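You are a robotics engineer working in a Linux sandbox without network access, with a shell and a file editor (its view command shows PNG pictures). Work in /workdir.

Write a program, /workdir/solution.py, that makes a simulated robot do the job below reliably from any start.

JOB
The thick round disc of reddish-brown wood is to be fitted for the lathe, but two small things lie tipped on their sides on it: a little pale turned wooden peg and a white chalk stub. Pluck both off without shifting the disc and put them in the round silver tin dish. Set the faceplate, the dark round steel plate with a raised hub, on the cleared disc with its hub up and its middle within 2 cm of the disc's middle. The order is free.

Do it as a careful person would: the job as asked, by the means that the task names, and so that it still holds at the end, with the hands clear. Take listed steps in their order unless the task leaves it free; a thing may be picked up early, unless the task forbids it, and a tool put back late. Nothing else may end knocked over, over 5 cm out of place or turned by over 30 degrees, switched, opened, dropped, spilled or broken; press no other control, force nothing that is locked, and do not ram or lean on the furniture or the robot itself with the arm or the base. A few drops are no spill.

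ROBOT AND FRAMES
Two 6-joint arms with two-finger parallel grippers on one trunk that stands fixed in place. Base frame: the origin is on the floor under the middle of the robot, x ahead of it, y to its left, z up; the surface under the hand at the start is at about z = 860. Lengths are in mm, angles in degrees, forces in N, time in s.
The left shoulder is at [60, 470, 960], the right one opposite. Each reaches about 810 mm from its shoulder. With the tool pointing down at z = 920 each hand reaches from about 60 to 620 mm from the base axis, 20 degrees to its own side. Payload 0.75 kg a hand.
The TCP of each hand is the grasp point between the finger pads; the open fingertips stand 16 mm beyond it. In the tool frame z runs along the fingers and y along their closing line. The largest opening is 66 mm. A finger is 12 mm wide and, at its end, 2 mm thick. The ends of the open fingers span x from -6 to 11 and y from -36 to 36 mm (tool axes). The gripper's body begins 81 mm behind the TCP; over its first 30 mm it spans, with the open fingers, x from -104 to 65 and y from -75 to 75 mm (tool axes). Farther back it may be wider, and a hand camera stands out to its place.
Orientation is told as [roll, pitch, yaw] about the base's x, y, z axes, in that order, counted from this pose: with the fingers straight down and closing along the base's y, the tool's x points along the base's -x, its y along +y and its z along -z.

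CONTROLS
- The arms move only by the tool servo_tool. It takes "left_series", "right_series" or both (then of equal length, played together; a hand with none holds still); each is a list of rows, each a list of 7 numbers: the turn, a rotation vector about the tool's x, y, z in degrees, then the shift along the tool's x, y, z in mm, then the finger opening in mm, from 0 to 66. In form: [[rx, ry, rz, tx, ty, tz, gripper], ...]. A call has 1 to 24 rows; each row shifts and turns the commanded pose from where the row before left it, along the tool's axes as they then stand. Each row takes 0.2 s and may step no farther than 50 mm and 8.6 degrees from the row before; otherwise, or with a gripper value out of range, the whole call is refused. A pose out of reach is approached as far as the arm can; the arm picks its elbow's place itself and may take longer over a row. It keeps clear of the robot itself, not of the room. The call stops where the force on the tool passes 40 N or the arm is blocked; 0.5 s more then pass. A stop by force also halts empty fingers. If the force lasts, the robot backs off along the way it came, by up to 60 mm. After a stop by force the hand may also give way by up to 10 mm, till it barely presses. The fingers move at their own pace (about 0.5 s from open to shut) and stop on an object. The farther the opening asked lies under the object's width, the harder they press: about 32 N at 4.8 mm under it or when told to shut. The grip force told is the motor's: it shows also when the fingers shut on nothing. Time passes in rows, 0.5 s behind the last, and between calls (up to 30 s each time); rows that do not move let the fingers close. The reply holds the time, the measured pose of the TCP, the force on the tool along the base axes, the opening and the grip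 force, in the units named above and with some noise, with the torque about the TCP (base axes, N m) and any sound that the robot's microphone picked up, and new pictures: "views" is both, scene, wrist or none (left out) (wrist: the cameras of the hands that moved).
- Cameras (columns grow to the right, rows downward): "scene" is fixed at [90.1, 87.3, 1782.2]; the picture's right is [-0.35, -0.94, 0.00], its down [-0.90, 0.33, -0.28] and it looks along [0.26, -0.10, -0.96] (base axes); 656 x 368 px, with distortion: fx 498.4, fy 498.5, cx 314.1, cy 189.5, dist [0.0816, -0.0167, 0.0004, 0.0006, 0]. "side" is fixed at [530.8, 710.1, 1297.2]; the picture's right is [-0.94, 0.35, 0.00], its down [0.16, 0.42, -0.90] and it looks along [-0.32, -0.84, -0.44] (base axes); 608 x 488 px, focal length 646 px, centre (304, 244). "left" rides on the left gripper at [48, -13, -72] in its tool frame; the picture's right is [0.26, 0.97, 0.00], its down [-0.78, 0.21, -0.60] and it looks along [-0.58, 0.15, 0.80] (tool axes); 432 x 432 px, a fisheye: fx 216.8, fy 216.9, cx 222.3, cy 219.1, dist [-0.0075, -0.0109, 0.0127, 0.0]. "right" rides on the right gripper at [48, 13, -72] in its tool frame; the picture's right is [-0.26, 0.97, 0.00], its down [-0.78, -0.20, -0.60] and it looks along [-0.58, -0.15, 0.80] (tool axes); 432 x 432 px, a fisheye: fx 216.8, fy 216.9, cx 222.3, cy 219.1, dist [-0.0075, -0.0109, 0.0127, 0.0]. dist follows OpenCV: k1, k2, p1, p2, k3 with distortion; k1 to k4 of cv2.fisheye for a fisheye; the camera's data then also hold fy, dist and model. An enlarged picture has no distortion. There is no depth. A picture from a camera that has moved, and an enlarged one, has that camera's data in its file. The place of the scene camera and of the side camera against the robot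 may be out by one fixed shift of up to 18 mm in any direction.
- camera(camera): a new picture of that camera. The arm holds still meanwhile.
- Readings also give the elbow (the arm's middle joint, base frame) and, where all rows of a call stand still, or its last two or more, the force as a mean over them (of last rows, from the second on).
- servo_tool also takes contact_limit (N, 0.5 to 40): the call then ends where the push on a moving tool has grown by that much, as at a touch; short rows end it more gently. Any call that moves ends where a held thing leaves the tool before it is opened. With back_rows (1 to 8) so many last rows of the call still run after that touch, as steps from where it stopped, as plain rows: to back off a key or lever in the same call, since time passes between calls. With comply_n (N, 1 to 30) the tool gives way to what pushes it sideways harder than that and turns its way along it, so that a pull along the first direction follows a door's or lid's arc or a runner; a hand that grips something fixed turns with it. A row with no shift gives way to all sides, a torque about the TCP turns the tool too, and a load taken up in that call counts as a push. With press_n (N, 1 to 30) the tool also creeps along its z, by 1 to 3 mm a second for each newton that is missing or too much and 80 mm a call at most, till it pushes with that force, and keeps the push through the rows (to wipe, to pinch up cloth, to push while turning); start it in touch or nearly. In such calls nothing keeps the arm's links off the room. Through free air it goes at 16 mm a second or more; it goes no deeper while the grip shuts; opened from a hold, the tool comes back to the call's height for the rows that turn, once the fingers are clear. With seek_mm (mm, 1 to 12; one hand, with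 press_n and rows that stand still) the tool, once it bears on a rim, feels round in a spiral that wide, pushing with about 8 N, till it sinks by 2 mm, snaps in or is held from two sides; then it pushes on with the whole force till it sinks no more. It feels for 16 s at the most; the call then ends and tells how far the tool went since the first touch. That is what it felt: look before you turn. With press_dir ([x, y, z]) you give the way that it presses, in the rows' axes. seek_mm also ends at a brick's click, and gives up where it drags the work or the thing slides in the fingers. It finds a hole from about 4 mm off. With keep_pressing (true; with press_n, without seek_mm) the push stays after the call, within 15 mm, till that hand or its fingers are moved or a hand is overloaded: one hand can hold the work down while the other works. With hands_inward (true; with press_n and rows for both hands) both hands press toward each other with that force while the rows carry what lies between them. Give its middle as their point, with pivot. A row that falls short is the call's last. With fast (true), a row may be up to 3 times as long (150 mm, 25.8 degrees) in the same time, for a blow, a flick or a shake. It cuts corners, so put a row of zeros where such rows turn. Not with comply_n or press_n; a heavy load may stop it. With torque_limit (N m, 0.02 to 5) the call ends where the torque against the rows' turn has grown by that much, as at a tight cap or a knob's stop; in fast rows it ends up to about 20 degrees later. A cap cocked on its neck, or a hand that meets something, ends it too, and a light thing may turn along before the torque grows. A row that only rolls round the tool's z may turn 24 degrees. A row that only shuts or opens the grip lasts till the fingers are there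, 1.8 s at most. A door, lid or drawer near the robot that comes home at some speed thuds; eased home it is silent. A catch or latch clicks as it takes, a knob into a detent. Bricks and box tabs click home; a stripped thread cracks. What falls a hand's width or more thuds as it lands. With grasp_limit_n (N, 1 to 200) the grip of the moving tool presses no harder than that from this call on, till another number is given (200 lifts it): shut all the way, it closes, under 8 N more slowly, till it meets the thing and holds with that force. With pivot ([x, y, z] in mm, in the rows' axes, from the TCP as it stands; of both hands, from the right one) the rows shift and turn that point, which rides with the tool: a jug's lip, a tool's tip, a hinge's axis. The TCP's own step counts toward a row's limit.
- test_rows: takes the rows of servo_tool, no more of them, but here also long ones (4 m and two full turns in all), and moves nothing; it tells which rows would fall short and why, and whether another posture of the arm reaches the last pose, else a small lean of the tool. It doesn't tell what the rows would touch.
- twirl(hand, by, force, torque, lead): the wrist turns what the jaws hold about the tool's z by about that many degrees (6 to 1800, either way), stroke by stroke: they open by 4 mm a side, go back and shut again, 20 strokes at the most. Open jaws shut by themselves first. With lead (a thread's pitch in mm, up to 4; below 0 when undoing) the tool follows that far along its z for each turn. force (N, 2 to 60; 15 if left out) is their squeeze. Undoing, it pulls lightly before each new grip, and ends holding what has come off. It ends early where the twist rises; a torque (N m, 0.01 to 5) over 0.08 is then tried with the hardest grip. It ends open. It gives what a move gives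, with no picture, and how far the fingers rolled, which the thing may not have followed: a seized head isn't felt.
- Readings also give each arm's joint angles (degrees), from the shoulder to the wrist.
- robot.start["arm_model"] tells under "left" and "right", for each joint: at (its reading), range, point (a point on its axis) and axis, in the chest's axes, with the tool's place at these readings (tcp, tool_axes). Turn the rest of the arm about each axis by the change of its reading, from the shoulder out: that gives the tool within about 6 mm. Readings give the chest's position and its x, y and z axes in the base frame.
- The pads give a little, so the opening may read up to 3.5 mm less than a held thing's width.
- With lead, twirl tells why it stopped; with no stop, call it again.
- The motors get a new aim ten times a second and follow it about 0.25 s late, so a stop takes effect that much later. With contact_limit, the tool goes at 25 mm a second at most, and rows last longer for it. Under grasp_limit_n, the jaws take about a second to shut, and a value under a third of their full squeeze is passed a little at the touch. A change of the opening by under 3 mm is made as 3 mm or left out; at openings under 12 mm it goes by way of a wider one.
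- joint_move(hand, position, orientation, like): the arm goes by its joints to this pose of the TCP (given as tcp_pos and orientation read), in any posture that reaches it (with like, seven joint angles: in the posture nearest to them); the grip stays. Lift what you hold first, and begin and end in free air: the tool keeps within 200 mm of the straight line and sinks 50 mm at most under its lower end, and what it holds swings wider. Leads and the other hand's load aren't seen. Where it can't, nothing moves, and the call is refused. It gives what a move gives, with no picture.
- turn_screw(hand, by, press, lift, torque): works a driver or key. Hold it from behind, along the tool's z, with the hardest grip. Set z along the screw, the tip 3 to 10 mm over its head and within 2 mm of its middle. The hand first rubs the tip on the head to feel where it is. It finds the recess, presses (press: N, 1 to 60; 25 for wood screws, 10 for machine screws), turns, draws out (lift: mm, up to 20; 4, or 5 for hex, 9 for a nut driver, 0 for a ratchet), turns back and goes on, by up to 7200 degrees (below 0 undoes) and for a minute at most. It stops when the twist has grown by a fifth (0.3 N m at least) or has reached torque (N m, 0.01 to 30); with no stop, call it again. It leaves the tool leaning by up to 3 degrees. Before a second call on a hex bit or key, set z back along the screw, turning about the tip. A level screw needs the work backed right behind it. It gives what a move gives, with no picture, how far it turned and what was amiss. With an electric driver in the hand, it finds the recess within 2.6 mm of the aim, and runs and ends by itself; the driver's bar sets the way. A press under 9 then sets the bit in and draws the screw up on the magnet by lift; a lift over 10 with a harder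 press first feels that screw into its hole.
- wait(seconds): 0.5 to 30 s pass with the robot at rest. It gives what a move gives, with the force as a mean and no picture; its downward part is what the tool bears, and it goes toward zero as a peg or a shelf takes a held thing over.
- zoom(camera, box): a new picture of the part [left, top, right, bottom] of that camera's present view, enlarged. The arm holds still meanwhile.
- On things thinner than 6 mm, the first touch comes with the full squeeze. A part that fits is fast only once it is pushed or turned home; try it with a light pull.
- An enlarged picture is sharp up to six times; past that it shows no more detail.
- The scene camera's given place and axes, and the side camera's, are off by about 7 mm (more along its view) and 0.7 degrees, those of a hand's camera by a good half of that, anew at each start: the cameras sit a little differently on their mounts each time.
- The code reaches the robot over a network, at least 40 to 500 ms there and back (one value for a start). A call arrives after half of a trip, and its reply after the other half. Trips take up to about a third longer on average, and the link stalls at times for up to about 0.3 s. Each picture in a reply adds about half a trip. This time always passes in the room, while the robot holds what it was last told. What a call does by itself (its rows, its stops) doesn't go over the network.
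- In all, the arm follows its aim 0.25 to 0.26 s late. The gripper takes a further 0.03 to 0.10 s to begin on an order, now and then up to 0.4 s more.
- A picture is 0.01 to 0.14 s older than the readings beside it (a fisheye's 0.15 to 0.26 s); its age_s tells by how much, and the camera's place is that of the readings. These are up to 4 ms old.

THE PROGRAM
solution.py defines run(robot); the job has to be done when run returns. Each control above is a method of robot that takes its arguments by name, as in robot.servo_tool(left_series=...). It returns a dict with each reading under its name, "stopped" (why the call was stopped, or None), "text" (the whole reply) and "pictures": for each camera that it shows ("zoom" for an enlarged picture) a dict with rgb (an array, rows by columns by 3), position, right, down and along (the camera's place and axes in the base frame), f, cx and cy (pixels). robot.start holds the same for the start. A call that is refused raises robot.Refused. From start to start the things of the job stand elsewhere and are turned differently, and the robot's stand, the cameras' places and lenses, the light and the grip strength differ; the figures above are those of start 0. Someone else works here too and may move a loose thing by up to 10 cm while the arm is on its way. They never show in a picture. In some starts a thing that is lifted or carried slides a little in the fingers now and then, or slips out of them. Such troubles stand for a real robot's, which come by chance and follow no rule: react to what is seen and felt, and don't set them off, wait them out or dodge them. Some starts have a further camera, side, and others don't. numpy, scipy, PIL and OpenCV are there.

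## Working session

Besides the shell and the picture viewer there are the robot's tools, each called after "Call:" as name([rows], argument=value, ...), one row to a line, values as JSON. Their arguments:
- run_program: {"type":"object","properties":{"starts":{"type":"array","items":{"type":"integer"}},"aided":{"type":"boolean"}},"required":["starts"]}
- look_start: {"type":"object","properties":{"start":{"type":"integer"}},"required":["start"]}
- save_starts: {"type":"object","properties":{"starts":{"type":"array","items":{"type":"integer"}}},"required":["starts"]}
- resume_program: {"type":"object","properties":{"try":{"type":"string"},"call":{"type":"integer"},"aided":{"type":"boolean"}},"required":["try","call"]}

Start 0 reads:
clock: 0.0
left_tcp_pos: [265.0, 118.8, 1128.1]
left_orientation: [0.5, 0.4, -0.1]
left_wrist_force: [0.3, 0.1, -1.0]
left_ft_torque: [-0.07, -0.02, -0.05]
left_gripper_width: 65.9
left_gripper_force: 0.1
left_joint angles: [59.7, 12.3, 0.0, 60.8, 0.1, 107.6, 59.6]
left_elbow: [120.9, 364.8, 1241.0]
right_tcp_pos: [315.0, -162.1, 1082.6]
right_orientation: [-0.4, 0.3, 0.0]
right_wrist_force: [0.4, 0.6, 1.0]
right_ft_torque: [-0.05, 0.06, -0.01]
right_gripper_width: 65.9
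right_gripper_force: 0.1
right_joint angles: [50.4, 8.6, 0.0, 74.8, 0.0, 97.2, 50.3]
right_elbow: [126.1, -389.9, 1248.0]
chest position: [-0.1, -0.0, 960.0]
chest axes: [[1.0, 0.0, 0.0], [0.0, 1.0, 0.0], [0.0, 0.0, 1.0]]
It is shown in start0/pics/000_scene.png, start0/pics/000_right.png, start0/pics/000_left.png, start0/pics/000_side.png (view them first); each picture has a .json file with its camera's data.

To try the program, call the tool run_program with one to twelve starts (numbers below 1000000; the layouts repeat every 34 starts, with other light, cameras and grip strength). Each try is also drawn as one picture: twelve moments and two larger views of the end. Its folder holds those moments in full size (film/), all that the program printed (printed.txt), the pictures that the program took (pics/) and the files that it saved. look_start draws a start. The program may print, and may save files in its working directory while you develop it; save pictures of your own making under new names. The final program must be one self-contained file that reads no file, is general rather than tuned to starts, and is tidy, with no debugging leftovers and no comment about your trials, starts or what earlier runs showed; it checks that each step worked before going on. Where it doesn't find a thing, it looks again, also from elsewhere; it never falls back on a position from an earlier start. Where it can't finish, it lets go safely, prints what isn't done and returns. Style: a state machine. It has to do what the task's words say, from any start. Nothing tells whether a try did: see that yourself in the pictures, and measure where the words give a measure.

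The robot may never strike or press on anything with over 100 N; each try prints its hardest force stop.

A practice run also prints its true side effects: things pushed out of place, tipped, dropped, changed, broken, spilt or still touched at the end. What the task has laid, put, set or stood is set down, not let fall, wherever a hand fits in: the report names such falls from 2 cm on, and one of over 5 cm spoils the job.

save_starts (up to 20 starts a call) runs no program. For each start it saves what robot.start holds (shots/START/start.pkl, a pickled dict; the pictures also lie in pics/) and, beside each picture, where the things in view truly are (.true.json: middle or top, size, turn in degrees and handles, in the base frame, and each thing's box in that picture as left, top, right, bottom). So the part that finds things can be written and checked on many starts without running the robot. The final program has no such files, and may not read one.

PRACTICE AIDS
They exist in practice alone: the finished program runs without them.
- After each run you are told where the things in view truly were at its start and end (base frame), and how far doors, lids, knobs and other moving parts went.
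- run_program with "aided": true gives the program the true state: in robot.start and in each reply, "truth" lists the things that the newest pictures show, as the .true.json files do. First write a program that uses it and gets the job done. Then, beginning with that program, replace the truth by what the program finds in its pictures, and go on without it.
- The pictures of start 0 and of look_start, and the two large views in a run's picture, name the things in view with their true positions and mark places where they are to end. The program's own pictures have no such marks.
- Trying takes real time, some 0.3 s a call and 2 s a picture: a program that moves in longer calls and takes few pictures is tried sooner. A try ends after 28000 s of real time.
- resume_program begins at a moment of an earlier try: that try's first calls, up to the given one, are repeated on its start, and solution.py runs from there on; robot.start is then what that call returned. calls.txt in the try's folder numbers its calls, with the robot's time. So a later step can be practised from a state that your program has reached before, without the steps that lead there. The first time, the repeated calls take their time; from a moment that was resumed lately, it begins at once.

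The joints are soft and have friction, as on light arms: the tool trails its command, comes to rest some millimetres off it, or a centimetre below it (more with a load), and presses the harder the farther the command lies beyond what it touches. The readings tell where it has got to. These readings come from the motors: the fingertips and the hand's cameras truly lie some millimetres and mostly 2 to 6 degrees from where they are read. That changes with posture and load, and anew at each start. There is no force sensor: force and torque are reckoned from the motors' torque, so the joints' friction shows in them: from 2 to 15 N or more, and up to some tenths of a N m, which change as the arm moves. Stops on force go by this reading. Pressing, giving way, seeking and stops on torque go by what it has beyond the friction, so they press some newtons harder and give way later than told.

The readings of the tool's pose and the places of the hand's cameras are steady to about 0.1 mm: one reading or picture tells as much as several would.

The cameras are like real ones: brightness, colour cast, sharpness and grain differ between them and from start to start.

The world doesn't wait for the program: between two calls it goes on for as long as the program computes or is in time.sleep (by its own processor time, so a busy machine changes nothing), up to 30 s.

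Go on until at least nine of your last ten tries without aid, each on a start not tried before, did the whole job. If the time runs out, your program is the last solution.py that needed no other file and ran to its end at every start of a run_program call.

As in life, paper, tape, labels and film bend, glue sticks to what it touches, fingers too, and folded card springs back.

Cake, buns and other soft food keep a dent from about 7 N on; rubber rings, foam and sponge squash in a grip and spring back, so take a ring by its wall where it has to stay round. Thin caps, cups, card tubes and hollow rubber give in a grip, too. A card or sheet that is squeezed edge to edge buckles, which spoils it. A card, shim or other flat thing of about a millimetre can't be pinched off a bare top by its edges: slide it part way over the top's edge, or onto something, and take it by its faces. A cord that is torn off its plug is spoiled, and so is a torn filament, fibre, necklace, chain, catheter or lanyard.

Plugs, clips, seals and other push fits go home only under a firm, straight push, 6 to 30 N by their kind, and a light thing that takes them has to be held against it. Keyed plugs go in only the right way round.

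```bash
cd /workdir; ls -laR . | head -50; for f in start0/pics/*.json; do echo $f; cat $f; echo; done; nproc; free -g; python3 -c "import cv2, scipy, numpy, sys; print(cv2.__version__, scipy.__version__, numpy.__version__, sys.version)"; pip list 2>/dev/null
```

```text
.:
total 16
drwxr-xr-x  4 agent agent 4096 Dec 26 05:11 .
drwxr-xr-x 22 root  root  4096 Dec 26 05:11 ..
drwxr-xr-x  2 agent agent 4096 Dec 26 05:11 pics
drwxr-xr-x  3 agent agent 4096 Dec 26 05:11 start0

./pics:
total 8
drwxr-xr-x 2 agent agent 4096 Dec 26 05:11 .
drwxr-xr-x 4 agent agent 4096 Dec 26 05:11 ..

./start0:
total 12
drwxr-xr-x 3 agent agent 4096 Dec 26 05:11 .
drwxr-xr-x 4 agent agent 4096 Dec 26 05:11 ..
drwxr-xr-x 2 agent agent 4096 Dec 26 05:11 pics

./start0/pics:
total 1292
drwxr-xr-x 2 agent agent   4096 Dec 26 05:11 .
drwxr-xr-x 3 agent agent   4096 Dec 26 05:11 ..
-rw-r--r-- 1 agent agent    270 Jan  1  1970 000_left.json
-rw-r--r-- 1 agent agent 280305 Jan  1  1970 000_left.png
-rw-r--r-- 1 agent agent    273 Jan  1  1970 000_right.json
-rw-r--r-- 1 agent agent 266319 Jan  1  1970 000_right.png
-rw-r--r-- 1 agent agent    272 Jan  1  1970 000_scene.json
-rw-r--r-- 1 agent agent 362358 Jan  1  1970 000_scene.png
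-rw-r--r-- 1 agent agent    196 Jan  1  1970 000_side.json
-rw-r--r-- 1 agent agent 380742 Jan  1  1970 000_side.png
start0/pics/000_left.json
{"position": [216.6, 106.3, 1201.8], "right": [-0.2535, 0.9673, 0.0103], "down": [0.7806, 0.1982, 0.5928], "along": [0.5714, 0.1584, -0.8053], "f": 216.8, "cx": 222.3, "cy": 219.1, "fy": 216.9, "dist": [-0.0075, -0.0109, 0.0127, 0.0], "model": "fisheye", "age_s": 0.174}
start0/pics/000_right.json
{"position": [267.2, -148.7, 1154.2], "right": [0.2569, 0.9664, -0.0094], "down": [0.7796, -0.2014, 0.5929], "along": [0.5711, -0.1597, -0.8052], "f": 216.8, "cx": 222.3, "cy": 219.1, "fy": 216.9, "dist": [-0.0075, -0.0109, 0.0127, 0.0], "model": "fisheye", "age_s": 0.187}
start0/pics/000_scene.json
{"position": [90.1, 87.3, 1782.2], "right": [-0.3471, -0.9378, 0.0], "down": [-0.9008, 0.3334, -0.2782], "along": [0.2609, -0.0966, -0.9605], "f": 498.4, "cx": 314.1, "cy": 189.5, "fy": 498.5, "dist": [0.0816, -0.0167, 0.0004, 0.0006, 0], "model": "radial", "age_s": 0.07}
start0/pics/000_side.json
{"position": [530.8, 710.1, 1297.2], "right": [-0.9356, 0.3532, 0.0], "down": [0.1571, 0.4162, -0.8956], "along": [-0.3163, -0.8379, -0.4449], "f": 645.9, "cx": 304.0, "cy": 244.0, "age_s": 0.058}
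2
               total        used        free      shared  buff/cache   available
Mem:               3           0           3           0           0           3
Swap:              0           0           0
4.12.0 1.16.1 2.3.5 3.13.15 (main, Aug  5 2026, 12:25:43) [GCC 15.3.0]
```

View /workdir/start0/pics/000_scene.png

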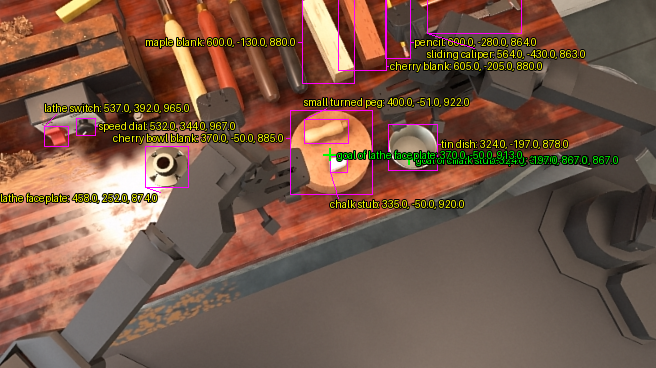

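View /workdir/start0/pics/000_right.png

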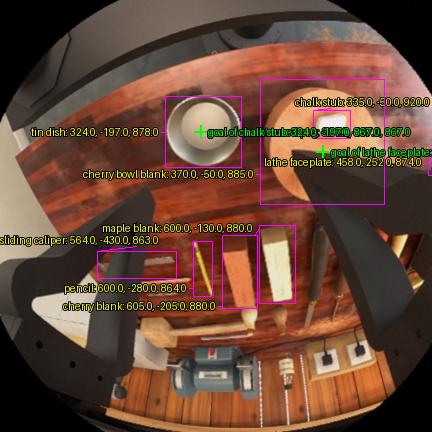

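View /workdir/start0/pics/000_left.png

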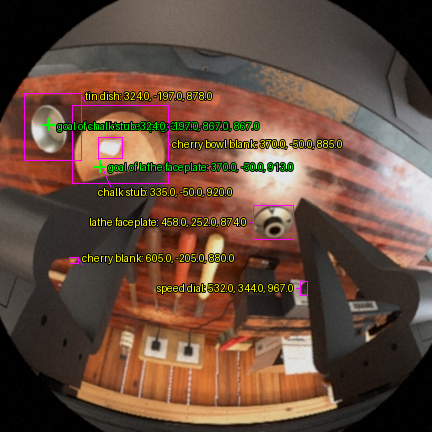

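View /workdir/start0/pics/000_side.png

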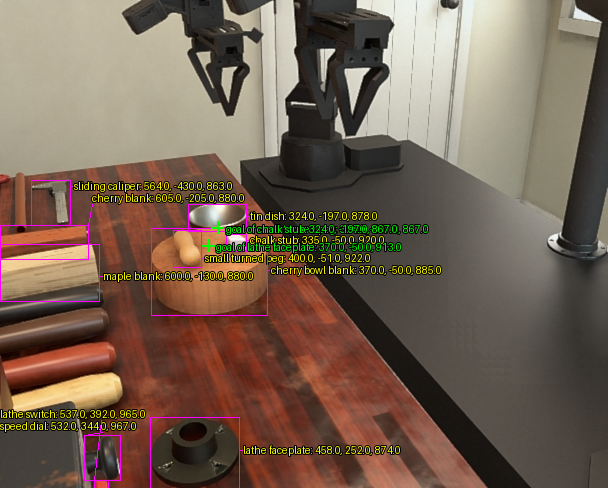

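Call:
save_starts(starts=[0,1,2,3,4,5,6,7,8,9,10,11,12,13,14,15,16,17,18,19])

```text
shots/0: start.pkl, pics/000_scene.true.json, pics/000_right.true.json, pics/000_left.true.json, pics/000_side.true.json
shots/1: start.pkl, pics/000_scene.true.json, pics/000_right.true.json, pics/000_left.true.json, pics/000_side.true.json
shots/2: start.pkl, pics/000_scene.true.json, pics/000_right.true.json, pics/000_left.true.json, pics/000_side.true.json
shots/3: start.pkl, pics/000_scene.true.json, pics/000_right.true.json, pics/000_left.true.json, pics/000_side.true.json
shots/4: start.pkl, pics/000_scene.true.json, pics/000_right.true.json, pics/000_left.true.json, pics/000_side.true.json
shots/5: start.pkl, pics/000_scene.true.json, pics/000_right.true.json, pics/000_left.true.json, pics/000_side.true.json
shots/6: start.pkl, pics/000_scene.true.json, pics/000_right.true.json, pics/000_left.true.json, pics/000_side.true.json
shots/7: start.pkl, pics/000_scene.true.json, pics/000_right.true.json, pics/000_left.true.json, pics/000_side.true.json
shots/8: start.pkl, pics/000_scene.true.json, pics/000_right.true.json, pics/000_left.true.json, pics/000_side.true.json
shots/9: start.pkl, pics/000_scene.true.json, pics/000_right.true.json, pics/000_left.true.json, pics/000_side.true.json
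shots/10: start.pkl, pics/000_scene.true.json, pics/000_right.true.json, pics/000_left.true.json, pics/000_side.true.json
shots/11: start.pkl, pics/000_scene.true.json, pics/000_right.true.json, pics/000_left.true.json, pics/000_side.true.json
shots/12: start.pkl, pics/000_scene.true.json, pics/000_right.true.json, pics/000_left.true.json, pics/000_side.true.json
shots/13: start.pkl, pics/000_scene.true.json, pics/000_right.true.json, pics/000_left.true.json, pics/000_side.true.json
shots/14: start.pkl, pics/000_scene.true.json, pics/000_right.true.json, pics/000_left.true.json, pics/000_side.true.json
shots/15: start.pkl, pics/000_scene.true.json, pics/000_right.true.json, pics/000_left.true.json, pics/000_side.true.json
shots/16: start.pkl, pics/000_scene.true.json, pics/000_right.true.json, pics/000_left.true.json, pics/000_side.true.json
shots/17: start.pkl, pics/000_scene.true.json, pics/000_right.true.json, pics/000_left.true.json, pics/000_side.true.json
shots/18: start.pkl, pics/000_scene.true.json, pics/000_right.true.json, pics/000_left.true.json, pics/000_side.true.json
shots/19: start.pkl, pics/000_scene.true.json, pics/000_right.true.json, pics/000_left.true.json, pics/000_side.true.json
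```

```bash
cd /workdir; ls -R shots/0; for f in shots/0/pics/*.true.json; do echo $f; cat $f; echo; done; python3 -c "
import pickle
s=pickle.load(open('shots/0/start.pkl','rb'))
for k,v in s.items():
    if k=='pictures':
        for c,p in v.items(): print(c,{a:(b.shape if a=='rgb' else b) for a,b in p.items()})
    else: print(k,repr(v))
"
```

```text
shots/0:
pics
start.pkl

shots/0/pics:
000_left.json
000_left.png
000_left.true.json
000_right.json
000_right.png
000_right.true.json
000_scene.json
000_scene.png
000_scene.true.json
000_side.json
000_side.png
000_side.true.json
shots/0/pics/000_left.true.json
{"time_s": 0.0, "things": [{"name": "small turned peg", "centre": [400.0, -51.0, 922.0], "size": [81.0, 25.0, 25.0], "yaw": -90.0, "tilt": 0, "foot_top_z": [910.0, 935.0]}, {"name": "tin dish", "centre": [324.0, -197.0, 878.0], "size": [90.0, 88.0, 36.0], "yaw": 4.0, "tilt": 0, "foot_top_z": [860.0, 896.0], "box": [24, 93, 81, 160]}, {"name": "chalk stub", "centre": [335.0, -50.0, 920.0], "size": [38.0, 22.0, 20.0], "yaw": -90.0, "tilt": 0, "foot_top_z": [910.0, 930.0], "box": [98, 137, 122, 158]}, {"name": "lathe faceplate", "centre": [458.0, 252.0, 874.0], "size": [80.0, 76.0, 28.0], "yaw": 26.0, "tilt": 0, "foot_top_z": [860.0, 888.0], "box": [253, 205, 293, 239]}, {"name": "cherry bowl blank", "centre": [370.0, -50.0, 885.0], "size": [150.0, 150.0, 50.0], "yaw": -90.0, "tilt": 0, "foot_top_z": [860.0, 910.0], "box": [72, 105, 168, 183]}, {"name": "maple blank", "centre": [600.0, -130.0, 880.0], "size": [174.0, 40.0, 40.0], "yaw": 2.0, "tilt": 0, "foot_top_z": [860.0, 900.0]}, {"name": "cherry blank", "centre": [605.0, -205.0, 880.0], "size": [174.0, 40.0, 40.0], "yaw": -3.0, "tilt": 0, "foot_top_z": [860.0, 900.0], "box": [69, 257, 78, 263]}, {"name": "pencil",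 "centre": [600.0, -280.0, 864.0], "size": [172.0, 8.0, 8.0], "yaw": -5.0, "tilt": 0, "foot_top_z": [860.0, 868.0]}, {"name": "speed dial", "centre": [532.0, 344.0, 967.0], "handles": [[529.0, 344.0, 967.0]], "moves": "turns", "axis": [1.0, 0.0, 0.0], "pivot": [545.0, 344.0, 967.0], "now": 0.0, "shut_open": [0.0, 270.0], "box": [300, 281, 307, 295]}, {"name": "lathe switch", "centre": [537.0, 392.0, 965.0], "handles": [[526.0, 392.0, 962.0]], "moves": "turns", "axis": [0.0, 1.0, 0.0], "pivot": [544.0, 392.0, 967.0], "now": -16.0, "shut_open": [-16.0, 16.0]}, {"name": "sliding caliper", "centre": [564.0, -430.0, 863.0], "size": [200.0, 68.0, 5.0], "yaw": 90.0, "tilt": 0, "foot_top_z": [860.0, 865.0]}]}
shots/0/pics/000_right.true.json
{"time_s": 0.0, "things": [{"name": "small turned peg", "centre": [400.0, -51.0, 922.0], "size": [81.0, 25.0, 25.0], "yaw": -90.0, "tilt": 0, "foot_top_z": [910.0, 935.0]}, {"name": "tin dish", "centre": [324.0, -197.0, 878.0], "size": [90.0, 88.0, 36.0], "yaw": 4.0, "tilt": 0, "foot_top_z": [860.0, 896.0], "box": [165, 96, 241, 167]}, {"name": "chalk stub", "centre": [335.0, -50.0, 920.0], "size": [38.0, 22.0, 20.0], "yaw": -90.0, "tilt": 0, "foot_top_z": [910.0, 930.0], "box": [313, 110, 350, 138]}, {"name": "lathe faceplate", "centre": [458.0, 252.0, 874.0], "size": [80.0, 76.0, 28.0], "yaw": 26.0, "tilt": 0, "foot_top_z": [860.0, 888.0], "box": [428, 149, 455, 175]}, {"name": "cherry bowl blank", "centre": [370.0, -50.0, 885.0], "size": [150.0, 150.0, 50.0], "yaw": -90.0, "tilt": 0, "foot_top_z": [860.0, 910.0], "box": [260, 79, 384, 204]}, {"name": "maple blank", "centre": [600.0, -130.0, 880.0], "size": [174.0, 40.0, 40.0], "yaw": 2.0, "tilt": 0, "foot_top_z": [860.0, 900.0], "box": [259, 225, 295, 303]}, {"name": "cherry blank", "centre":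 [605.0, -205.0, 880.0], "size": [174.0, 40.0, 40.0], "yaw": -3.0, "tilt": 0, "foot_top_z": [860.0, 900.0], "box": [222, 235, 257, 308]}, {"name": "pencil", "centre": [600.0, -280.0, 864.0], "size": [172.0, 8.0, 8.0], "yaw": -5.0, "tilt": 0, "foot_top_z": [860.0, 868.0], "box": [193, 241, 212, 296]}, {"name": "speed dial", "centre": [532.0, 344.0, 967.0], "handles": [[529.0, 344.0, 967.0]], "moves": "turns", "axis": [1.0, 0.0, 0.0], "pivot": [545.0, 344.0, 967.0], "now": 0.0, "shut_open": [0.0, 270.0]}, {"name": "lathe switch", "centre": [537.0, 392.0, 965.0], "handles": [[526.0, 392.0, 962.0]], "moves": "turns", "axis": [0.0, 1.0, 0.0], "pivot": [544.0, 392.0, 967.0], "now": -16.0, "shut_open": [-16.0, 16.0]}, {"name": "sliding caliper", "centre": [564.0, -430.0, 863.0], "size": [200.0, 68.0, 5.0], "yaw": 90.0, "tilt": 0, "foot_top_z": [860.0, 865.0], "box": [97, 251, 176, 278]}]}
shots/0/pics/000_scene.true.json
{"time_s": 0.0, "things": [{"name": "small turned peg", "centre": [400.0, -51.0, 922.0], "size": [81.0, 25.0, 25.0], "yaw": -90.0, "tilt": 0, "foot_top_z": [910.0, 935.0], "box": [304, 119, 348, 143]}, {"name": "tin dish", "centre": [324.0, -197.0, 878.0], "size": [90.0, 88.0, 36.0], "yaw": 4.0, "tilt": 0, "foot_top_z": [860.0, 896.0], "box": [388, 124, 437, 170]}, {"name": "chalk stub", "centre": [335.0, -50.0, 920.0], "size": [38.0, 22.0, 20.0], "yaw": -90.0, "tilt": 0, "foot_top_z": [910.0, 930.0], "box": [330, 156, 347, 172]}, {"name": "lathe faceplate", "centre": [458.0, 252.0, 874.0], "size": [80.0, 76.0, 28.0], "yaw": 26.0, "tilt": 0, "foot_top_z": [860.0, 888.0], "box": [145, 146, 188, 187]}, {"name": "cherry bowl blank", "centre": [370.0, -50.0, 885.0], "size": [150.0, 150.0, 50.0], "yaw": -90.0, "tilt": 0, "foot_top_z": [860.0, 910.0], "box": [290, 110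, 372, 194]}, {"name": "maple blank", "centre": [600.0, -130.0, 880.0], "size": [174.0, 40.0, 40.0], "yaw": 2.0, "tilt": 0, "foot_top_z": [860.0, 900.0], "box": [302, -1, 354, 83]}, {"name": "cherry blank", "centre": [605.0, -205.0, 880.0], "size": [174.0, 40.0, 40.0], "yaw": -3.0, "tilt": 0, "foot_top_z": [860.0, 900.0], "box": [338, -2, 386, 70]}, {"name": "pencil", "centre": [600.0, -280.0, 864.0], "size": [172.0, 8.0, 8.0], "yaw": -5.0, "tilt": 0, "foot_top_z": [860.0, 868.0], "box": [385, -2, 410, 58]}, {"name": "speed dial", "centre": [532.0, 344.0, 967.0], "handles": [[529.0, 344.0, 967.0]], "moves": "turns", "axis": [1.0, 0.0, 0.0], "pivot": [545.0, 344.0, 967.0], "now": 0.0, "shut_open": [0.0, 270.0], "box": [76, 118, 95, 135]}, {"name": "lathe switch", "centre": [537.0, 392.0, 965.0], "handles": [[526.0, 392.0, 962.0]], "moves": "turns", "axis": [0.0, 1.0, 0.0], "pivot": [544.0, 392.0, 967.0], "now": -16.0, "shut_open": [-16.0, 16.0], "box": [44, 126, 68, 146]}, {"name": "sliding caliper", "centre": [564.0, -430.0, 863.0], "size": [200.0, 68.0, 5.0], "yaw": 90.0, "tilt": 0, "foot_top_z": [860.0, 865.0], "box": [427, -4, 521, 33]}]}
shots/0/pics/000_side.true.json
{"time_s": 0.0, "things": [{"name": "small turned peg", "centre": [400.0, -51.0, 922.0], "size": [81.0, 25.0, 25.0], "yaw": -90.0, "tilt": 0, "foot_top_z": [910.0, 935.0], "box": [173, 230, 201, 267]}, {"name": "tin dish", "centre": [324.0, -197.0, 878.0], "size": [90.0, 88.0, 36.0], "yaw": 4.0, "tilt": 0, "foot_top_z": [860.0, 896.0], "box": [188, 204, 246, 231]}, {"name": "chalk stub", "centre": [335.0, -50.0, 920.0], "size": [38.0, 22.0, 20.0], "yaw": -90.0, "tilt": 0, "foot_top_z": [910.0, 930.0], "box": [226, 234, 246, 251]}, {"name": "lathe faceplate", "centre": [458.0, 252.0, 874.0], "size": [80.0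, 76.0, 28.0], "yaw": 26.0, "tilt": 0, "foot_top_z": [860.0, 888.0], "box": [150, 417, 239, 488]}, {"name": "cherry bowl blank", "centre": [370.0, -50.0, 885.0], "size": [150.0, 150.0, 50.0], "yaw": -90.0, "tilt": 0, "foot_top_z": [860.0, 910.0], "box": [151, 228, 267, 315]}, {"name": "maple blank", "centre": [600.0, -130.0, 880.0], "size": [174.0, 40.0, 40.0], "yaw": 2.0, "tilt": 0, "foot_top_z": [860.0, 900.0], "box": [0, 244, 99, 301]}, {"name": "cherry blank", "centre": [605.0, -205.0, 880.0], "size": [174.0, 40.0, 40.0], "yaw": -3.0, "tilt": 0, "foot_top_z": [860.0, 900.0], "box": [0, 225, 88, 259]}, {"name": "pencil", "centre": [600.0, -280.0, 864.0], "size": [172.0, 8.0, 8.0], "yaw": -5.0, "tilt": 0, "foot_top_z": [860.0, 868.0]}, {"name": "speed dial", "centre": [532.0, 344.0, 967.0], "handles": [[529.0, 344.0, 967.0]], "moves": "turns", "axis": [1.0, 0.0, 0.0], "pivot": [545.0, 344.0, 967.0], "now": 0.0, "shut_open": [0.0, 270.0], "box": [84, 435, 120, 480]}, {"name": "lathe switch", "centre": [537.0, 392.0, 965.0], "handles": [[526.0, 392.0, 962.0]], "moves": "turns", "axis": [0.0, 1.0, 0.0], "pivot": [544.0, 392.0, 967.0], "now": -16.0, "shut_open": [-16.0, 16.0], "box": [94, 480, 108, 488]}, {"name": "sliding caliper", "centre": [564.0, -430.0, 863.0], "size": [200.0, 68.0, 5.0], "yaw": 90.0, "tilt": 0, "foot_top_z": [860.0, 865.0], "box": [31, 180, 70, 225]}]}
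stopped None
text 'clock: 0.0\nleft_tcp_pos: [265.0, 118.8, 1128.1]\nleft_orientation: [0.5, 0.4, -0.1]\nleft_wrist_force: [0.3, 0.1, -1.0]\nleft_ft_torque: [-0.07, -0.02, -0.05]\nleft_gripper_width: 65.9\nleft_gripper_force: 0.1\nleft_joint angles: [59.7, 12.3, 0.0, 60.8, 0.1, 107.6, 59.6]\nleft_elbow: [120.9, 364.8, 1241.0]\nright_tcp_pos: [315.0, -162.1, 1082.6]\nright_orientation: [-0.4, 0.3, 0.0]\nright_wrist_force: [0.4, 0.6, 1.0]\nright_ft_torque: [-0.05, 0.06, -0.01]\nright_gripper_width: 65.9\nright_gripper_force: 0.1\nright_joint angles: [50.4, 8.6, 0.0, 74.8, 0.0, 97.2, 50.3]\nright_elbow: [126.1, -389.9, 1248.0]\nchest position: [-0.1, -0.0, 960.0]\nchest axes: [[1.0, 0.0, 0.0], [0.0, 1.0, 0.0], [0.0, 0.0, 1.0]]'
clock 0.0
left_tcp_pos [265.0, 118.8, 1128.1]
left_orientation [0.5, 0.4, -0.1]
left_wrist_force [0.3, 0.1, -1.0]
left_ft_torque [-0.07, -0.02, -0.05]
left_gripper_width 65.9
left_gripper_force 0.1
left_joint angles [59.7, 12.3, 0.0, 60.8, 0.1, 107.6, 59.6]
left_elbow [120.9, 364.8, 1241.0]
right_tcp_pos [315.0, -162.1, 1082.6]
right_orientation [-0.4, 0.3, 0.0]
right_wrist_force [0.4, 0.6, 1.0]
right_ft_torque [-0.05, 0.06, -0.01]
right_gripper_width 65.9
right_gripper_force 0.1
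right_joint angles [50.4, 8.6, 0.0, 74.8, 0.0, 97.2, 50.3]
right_elbow [126.1, -389.9, 1248.0]
chest position [-0.1, -0.0, 960.0]
chest axes [[1.0, 0.0, 0.0], [0.0, 1.0, 0.0], [0.0, 0.0, 1.0]]
scene {'position': array([  90.1,   87.3, 1782.2]), 'right': array([-0.3471, -0.9378,  0.    ]), 'down': array([-0.9008,  0.3334, -0.2782]), 'along': array([ 0.2609, -0.0966, -0.9605]), 'f': 498.4, 'cx': 314.1, 'cy': 189.5, 'fy': 498.5, 'dist': array([ 0.0816, -0.0167,  0.0004,  0.0006,  0.    ]), 'model': 'radial', 'age_s': 0.07, 'rgb': (368, 656, 3)}
right {'position': array([ 267.2, -148.7, 1154.2]), 'right': array([ 0.2569,  0.9664, -0.0094]), 'down': array([ 0.7796, -0.2014,  0.5929]), 'along': array([ 0.5711, -0.1597, -0.8052]), 'f': 216.8, 'cx': 222.3, 'cy': 219.1, 'fy': 216.9, 'dist': array([-0.0075, -0.0109,  0.0127,  0.    ]), 'model': 'fisheye', 'age_s': 0.187, 'rgb': (432, 432, 3)}
left {'position': array([ 216.6,  106.3, 1201.8]), 'right': array([-0.2535,  0.9673,  0.0103]), 'down': array([0.7806, 0.1982, 0.5928]), 'along': array([ 0.5714,  0.1584, -0.8053]), 'f': 216.8, 'cx': 222.3, 'cy': 219.1, 'fy': 216.9, 'dist': array([-0.0075, -0.0109,  0.0127,  0.    ]), 'model': 'fisheye', 'age_s': 0.174, 'rgb': (432, 432, 3)}
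side {'position': array([ 530.8,  710.1, 1297.2]), 'right': array([-0.9356,  0.3532,  0.    ]), 'down': array([ 0.1571,  0.4162, -0.8956]), 'along': array([-0.3163, -0.8379, -0.4449]), 'f': 645.9, 'cx': 304.0, 'cy': 244.0, 'age_s': 0.058, 'rgb': (488, 608, 3)}
arm_model {'left': {'at': [59.71, 12.25, 0.0, 60.81, 0.07, 107.6, 59.63], 'range': [[-175.0, 175.0], [-104.0, 70.0], [0.0, 0.0], [2.0, 178.0], [-175.0, 175.0], [-105.0, 126.0], [-175.0, 175.0]], 'point': [[60.0, 470.0, -48.1], [60.0, 470.0, 0.0], [60.0, 470.0, 0.0], [121.5, 364.8, 280.5], [218.0, 199.6, 338.8], [266.2, 117.0, 367.9], [265.5, 118.0, 263.2]], 'axis': [[0.0, 0.0, -1.0], [0.8635, 0.5044, 0.0], [0.0, 0.0, 0.0], [0.8635, 0.5044, 0.0], [-0.4825, 0.826, -0.2913], [0.8637, 0.5041, -0.0012], [0.0069, -0.0095, 0.9999]], 'slides': [False, False, False, False, False, False, False], 'tcp': [264.9, 118.9, 168.2], 'tool_axes': [[-1.0, 0.001, 0.0061], [0.0011, 1.0, 0.0095], [-0.0061, 0.0095, -0.9999]]}, 'right': {'at': [50.36, 8.61, 0.0, 74.76, 0.03, 97.18, 50.29], 'range': [[-175.0, 175.0], [-104.0, 70.0], [0.0, 0.0], [2.0, 178.0], [-175.0, 175.0], [-105.0, 126.0], [-175.0, 175.0]], 'point': [[60.0, -470.0, -48.0], [60.0, -470.0, 0.0], [60.0, -470.0, 0.0], [126.2, -390.1, 287.7], [253.0, -237.1, 310.8], [316.3, -160.6, 322.3], [315.6, -161.3, 217.6]], 'axis': [[0.0, 0.0, 1.0], [-0.7701, 0.6379, 0.0], [0.0, 0.0, 0.0], [-0.7701, 0.6379, 0.0], [0.6337, 0.765, 0.1154], [-0.7701, 0.6379, 0.0005], [-0.0066, -0.0072, -1.0]], 'slides': [False, False, False, False, False, False, False], 'tcp': [315.1, -162.0, 122.6], 'tool_axes': [[-1.0, -0.0005, 0.0058], [-0.0006, 1.0, -0.0072], [-0.0058, -0.0072, -1.0]]}}
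```

Call:
save_starts(starts=[20,21,22,23,24,25,26,27,28,29,30,31,32,33,34,35,36,37,38,39])

```text
shots/20: start.pkl, pics/000_scene.true.json, pics/000_right.true.json, pics/000_left.true.json, pics/000_side.true.json
shots/21: start.pkl, pics/000_scene.true.json, pics/000_right.true.json, pics/000_left.true.json, pics/000_side.true.json
shots/22: start.pkl, pics/000_scene.true.json, pics/000_right.true.json, pics/000_left.true.json, pics/000_side.true.json
shots/23: start.pkl, pics/000_scene.true.json, pics/000_right.true.json, pics/000_left.true.json, pics/000_side.true.json
shots/24: start.pkl, pics/000_scene.true.json, pics/000_right.true.json, pics/000_left.true.json, pics/000_side.true.json
shots/25: start.pkl, pics/000_scene.true.json, pics/000_right.true.json, pics/000_left.true.json, pics/000_side.true.json
shots/26: start.pkl, pics/000_scene.true.json, pics/000_right.true.json, pics/000_left.true.json, pics/000_side.true.json
shots/27: start.pkl, pics/000_scene.true.json, pics/000_right.true.json, pics/000_left.true.json, pics/000_side.true.json
shots/28: start.pkl, pics/000_scene.true.json, pics/000_right.true.json, pics/000_left.true.json, pics/000_side.true.json
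shots/29: start.pkl, pics/000_scene.true.json, pics/000_right.true.json, pics/000_left.true.json, pics/000_side.true.json
shots/30: start.pkl, pics/000_scene.true.json, pics/000_right.true.json, pics/000_left.true.json, pics/000_side.true.json
shots/31: start.pkl, pics/000_scene.true.json, pics/000_right.true.json, pics/000_left.true.json, pics/000_side.true.json
shots/32: start.pkl, pics/000_scene.true.json, pics/000_right.true.json, pics/000_left.true.json, pics/000_side.true.json
shots/33: start.pkl, pics/000_scene.true.json, pics/000_right.true.json, pics/000_left.true.json, pics/000_side.true.json
shots/34: start.pkl, pics/000_scene.true.json, pics/000_right.true.json, pics/000_left.true.json, pics/000_side.true.json
shots/35: start.pkl, pics/000_scene.true.json, pics/000_right.true.json, pics/000_left.true.json, pics/000_side.true.json
shots/36: start.pkl, pics/000_scene.true.json, pics/000_right.true.json, pics/000_left.true.json, pics/000_side.true.json
shots/37: start.pkl, pics/000_scene.true.json, pics/000_right.true.json, pics/000_left.true.json, pics/000_side.true.json
shots/38: start.pkl, pics/000_scene.true.json, pics/000_right.true.json, pics/000_left.true.json, pics/000_side.true.json
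shots/39: start.pkl, pics/000_scene.true.json, pics/000_right.true.json, pics/000_left.true.json, pics/000_side.true.json
```

```bash
cd /workdir; mkdir -p dev; cat > dev/table.py <<'E'
import pickle,json,glob,os,sys
for s in sorted(map(int,os.listdir('shots'))):
    st=pickle.load(open(f'shots/{s}/start.pkl','rb'))
    T={}
    for f in glob.glob(f'shots/{s}/pics/*.true.json'):
        for t in json.load(open(f))['things']: T[t['name']]=t
    out=f'{s:3d} '
    for n in ['cherry bowl blank','small turned peg','chalk stub','tin dish','lathe faceplate']:
        t=T.get(n)
        out+= f"| {[int(x) for x in t['centre']]} {[int(x) for x in t['size']]} {int(t['yaw'])} " if t else '| none '
    print(out, 'side' in st['pictures'])
E
python3 dev/table.py
```

```text
  0 | [370, -50, 885] [150, 150, 50] -90 | [400, -51, 922] [81, 25, 25] -90 | [335, -50, 920] [38, 22, 20] -90 | [324, -197, 878] [90, 88, 36] 4 | [458, 252, 874] [80, 76, 28] 26  True
  1 | [420, 0, 885] [150, 150, 50] -90 | [450, -1, 922] [81, 25, 25] -90 | [385, 0, 920] [38, 22, 20] -90 | [393, -237, 878] [90, 88, 36] -162 | [498, 136, 874] [80, 76, 28] 103  True
  2 | [370, -50, 885] [150, 150, 50] -90 | [400, -51, 922] [81, 25, 25] -90 | [335, -50, 920] [38, 22, 20] -90 | [368, -205, 878] [90, 88, 36] -111 | [265, 223, 874] [80, 76, 28] -17  True
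  3 | [370, 100, 885] [150, 150, 50] -90 | [400, 99, 922] [81, 25, 25] -90 | [335, 100, 920] [38, 22, 20] -90 | [378, -211, 878] [90, 88, 36] 79 | [442, 382, 874] [80, 76, 28] 18  True
  4 | [420, 0, 885] [150, 150, 50] -90 | [450, -1, 922] [81, 25, 25] -90 | [385, 0, 920] [38, 22, 20] -90 | [342, -234, 878] [90, 88, 36] -139 | [342, 289, 874] [80, 76, 28] 126  True
  5 | [370, 0, 885] [150, 150, 50] -90 | [400, -1, 922] [81, 25, 25] -90 | [335, 0, 920] [38, 22, 20] -90 | [378, -167, 878] [90, 88, 36] -176 | [290, 306, 874] [80, 76, 28] -108  True
  6 | [420, -50, 885] [150, 150, 50] -90 | [450, -51, 922] [81, 25, 25] -90 | [385, -50, 920] [38, 22, 20] -90 | [395, -286, 878] [90, 88, 36] 110 | [487, 167, 874] [80, 76, 28] -143  True
  7 | [370, 50, 885] [150, 150, 50] -90 | [400, 49, 922] [81, 25, 25] -90 | [335, 50, 920] [38, 22, 20] -90 | [410, -110, 878] [90, 88, 36] 151 | [289, 332, 874] [80, 76, 28] 146  True
  8 | [370, 0, 885] [150, 150, 50] -90 | [400, -1, 922] [81, 25, 25] -90 | [335, 0, 920] [38, 22, 20] -90 | [423, -276, 878] [90, 88, 36] 147 | [419, 299, 874] [80, 76, 28] -179  True
  9 | [370, 0, 885] [150, 150, 50] -90 | [400, -1, 922] [81, 25, 25] -90 | [335, 0, 920] [38, 22, 20] -90 | [321, -155, 878] [90, 88, 36] 118 | [370, 229, 874] [80, 76, 28] -3  True
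 10 | [370, 50, 885] [150, 150, 50] -90 | [400, 49, 922] [81, 25, 25] -90 | [335, 50, 920] [38, 22, 20] -90 | [288, -137, 878] [90, 88, 36] -165 | [334, 365, 874] [80, 76, 28] 163  True
 11 | [370, 0, 885] [150, 150, 50] -90 | [400, -1, 922] [81, 25, 25] -90 | [335, 0, 920] [38, 22, 20] -90 | [422, -162, 878] [90, 88, 36] 15 | [356, 284, 874] [80, 76, 28] -62  True
 12 | [370, 0, 885] [150, 150, 50] -90 | [400, -1, 922] [81, 25, 25] -90 | [335, 0, 920] [38, 22, 20] -90 | [286, -221, 878] [90, 88, 36] -154 | [383, 323, 874] [80, 76, 28] 105  True
 13 | [370, 50, 885] [150, 150, 50] -90 | [400, 49, 922] [81, 25, 25] -90 | [335, 50, 920] [38, 22, 20] -90 | [399, -198, 878] [90, 88, 36] -158 | [354, 202, 874] [80, 76, 28] 71  True
 14 | [370, 50, 885] [150, 150, 50] -90 | [400, 49, 922] [81, 25, 25] -90 | [335, 50, 920] [38, 22, 20] -90 | [311, -200, 878] [90, 88, 36] -97 | [358, 351, 874] [80, 76, 28] 40  True
 15 | [370, 0, 885] [150, 150, 50] -90 | [400, -1, 922] [81, 25, 25] -90 | [335, 0, 920] [38, 22, 20] -90 | [275, -230, 878] [90, 88, 36] -108 | [419, 140, 874] [80, 76, 28] 156  True
 16 | [370, 0, 885] [150, 150, 50] -90 | [400, -1, 922] [81, 25, 25] -90 | [335, 0, 920] [38, 22, 20] -90 | [431, -175, 878] [90, 88, 36] 12 | [332, 136, 874] [80, 76, 28] 161  True
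 17 | [370, -50, 885] [150, 150, 50] -90 | [400, -51, 922] [81, 25, 25] -90 | [335, -50, 920] [38, 22, 20] -90 | [321, -217, 878] [90, 88, 36] 84 | [299, 189, 874] [80, 76, 28] -118  True
 18 | [370, 0, 885] [150, 150, 50] -90 | [400, -1, 922] [81, 25, 25] -90 | [335, 0, 920] [38, 22, 20] -90 | [385, -241, 878] [90, 88, 36] -84 | [346, 266, 874] [80, 76, 28] -14  True
 19 | [370, 0, 885] [150, 150, 50] -90 | [400, -1, 922] [81, 25, 25] -90 | [335, 0, 920] [38, 22, 20] -90 | [293, -206, 878] [90, 88, 36] 53 | [432, 306, 874] [80, 76, 28] 82  True
 20 | [370, 0, 885] [150, 150, 50] -90 | [400, -1, 922] [81, 25, 25] -90 | [335, 0, 920] [38, 22, 20] -90 | [423, -169, 878] [90, 88, 36] -76 | [377, 159, 874] [80, 76, 28] -89  True
 21 | [420, 50, 885] [150, 150, 50] -90 | [450, 49, 922] [81, 25, 25] -90 | [385, 50, 920] [38, 22, 20] -90 | [390, -264, 878] [90, 88, 36] -94 | [429, 209, 874] [80, 76, 28] -170  True
 22 | [370, 0, 885] [150, 150, 50] -90 | [400, -1, 922] [81, 25, 25] -90 | [335, 0, 920] [38, 22, 20] -90 | [374, -265, 878] [90, 88, 36] 179 | [341, 201, 874] [80, 76, 28] 117  True
 23 | [370, 0, 885] [150, 150, 50] -90 | [400, -1, 922] [81, 25, 25] -90 | [335, 0, 920] [38, 22, 20] -90 | [431, -159, 878] [90, 88, 36] -113 | [269, 285, 874] [80, 76, 28] -114  True
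 24 | [370, 0, 885] [150, 150, 50] -90 | [400, -1, 922] [81, 25, 25] -90 | [335, 0, 920] [38, 22, 20] -90 | [335, -236, 878] [90, 88, 36] -140 | [354, 194, 874] [80, 76, 28] 54  True
 25 | [420, 50, 885] [150, 150, 50] -90 | [450, 49, 922] [81, 25, 25] -90 | [385, 50, 920] [38, 22, 20] -90 | [323, -247, 878] [90, 88, 36] -57 | [369, 364, 874] [80, 76, 28] 43  True
 26 | [370, 50, 885] [150, 150, 50] -90 | [400, 49, 922] [81, 25, 25] -90 | [335, 50, 920] [38, 22, 20] -90 | [287, -142, 878] [90, 88, 36] 62 | [366, 354, 874] [80, 76, 28] -13  True
 27 | [370, 50, 885] [150, 150, 50] -90 | [400, 49, 922] [81, 25, 25] -90 | [335, 50, 920] [38, 22, 20] -90 | [315, -247, 878] [90, 88, 36] -62 | [319, 244, 874] [80, 76, 28] 63  True
 28 | [420, 50, 885] [150, 150, 50] -90 | [450, 49, 922] [81, 25, 25] -90 | [385, 50, 920] [38, 22, 20] -90 | [426, -208, 878] [90, 88, 36] -46 | [351, 337, 874] [80, 76, 28] 136  True
 29 | [370, -50, 885] [150, 150, 50] -90 | [400, -51, 922] [81, 25, 25] -90 | [335, -50, 920] [38, 22, 20] -90 | [379, -212, 878] [90, 88, 36] 142 | [326, 117, 874] [80, 76, 28] -27  True
 30 | [370, 50, 885] [150, 150, 50] -90 | [400, 49, 922] [81, 25, 25] -90 | [335, 50, 920] [38, 22, 20] -90 | [319, -154, 878] [90, 88, 36] 39 | [369, 342, 874] [80, 76, 28] -81  True
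 31 | [370, 0, 885] [150, 150, 50] -90 | [400, -1, 922] [81, 25, 25] -90 | [335, 0, 920] [38, 22, 20] -90 | [360, -251, 878] [90, 88, 36] 92 | [417, 307, 874] [80, 76, 28] -98  True
 32 | [370, -50, 885] [150, 150, 50] -90 | [400, -51, 922] [81, 25, 25] -90 | [335, -50, 920] [38, 22, 20] -90 | [383, -295, 878] [90, 88, 36] -51 | [304, 252, 874] [80, 76, 28] 100  True
 33 | [370, 50, 885] [150, 150, 50] -90 | [400, 49, 922] [81, 25, 25] -90 | [335, 50, 920] [38, 22, 20] -90 | [406, -105, 878] [90, 88, 36] 126 | [340, 286, 874] [80, 76, 28] -160  True
 34 | [370, -50, 885] [150, 150, 50] -90 | [400, -51, 922] [81, 25, 25] -90 | [335, -50, 920] [38, 22, 20] -90 | [324, -197, 878] [90, 88, 36] 4 | [458, 252, 874] [80, 76, 28] 26  True
 35 | [420, 0, 885] [150, 150, 50] -90 | [450, -1, 922] [81, 25, 25] -90 | [385, 0, 920] [38, 22, 20] -90 | [393, -237, 878] [90, 88, 36] -162 | [498, 136, 874] [80, 76, 28] 103  True
 36 | [370, -50, 885] [150, 150, 50] -90 | [400, -51, 922] [81, 25, 25] -90 | [335, -50, 920] [38, 22, 20] -90 | [368, -205, 878] [90, 88, 36] -111 | [265, 223, 874] [80, 76, 28] -17  True
 37 | [370, 100, 885] [150, 150, 50] -90 | [400, 99, 922] [81, 25, 25] -90 | [335, 100, 920] [38, 22, 20] -90 | [378, -211, 878] [90, 88, 36] 79 | [442, 382, 874] [80, 76, 28] 18  True
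 38 | [420, 0, 885] [150, 150, 50] -90 | [450, -1, 922] [81, 25, 25] -90 | [385, 0, 920] [38, 22, 20] -90 | [342, -234, 878] [90, 88, 36] -139 | [342, 289, 874] [80, 76, 28] 126  True
 39 | [370, 0, 885] [150, 150, 50] -90 | [400, -1, 922] [81, 25, 25] -90 | [335, 0, 920] [38, 22, 20] -90 | [378, -167, 878] [90, 88, 36] -176 | [290, 306, 874] [80, 76, 28] -108  True
```

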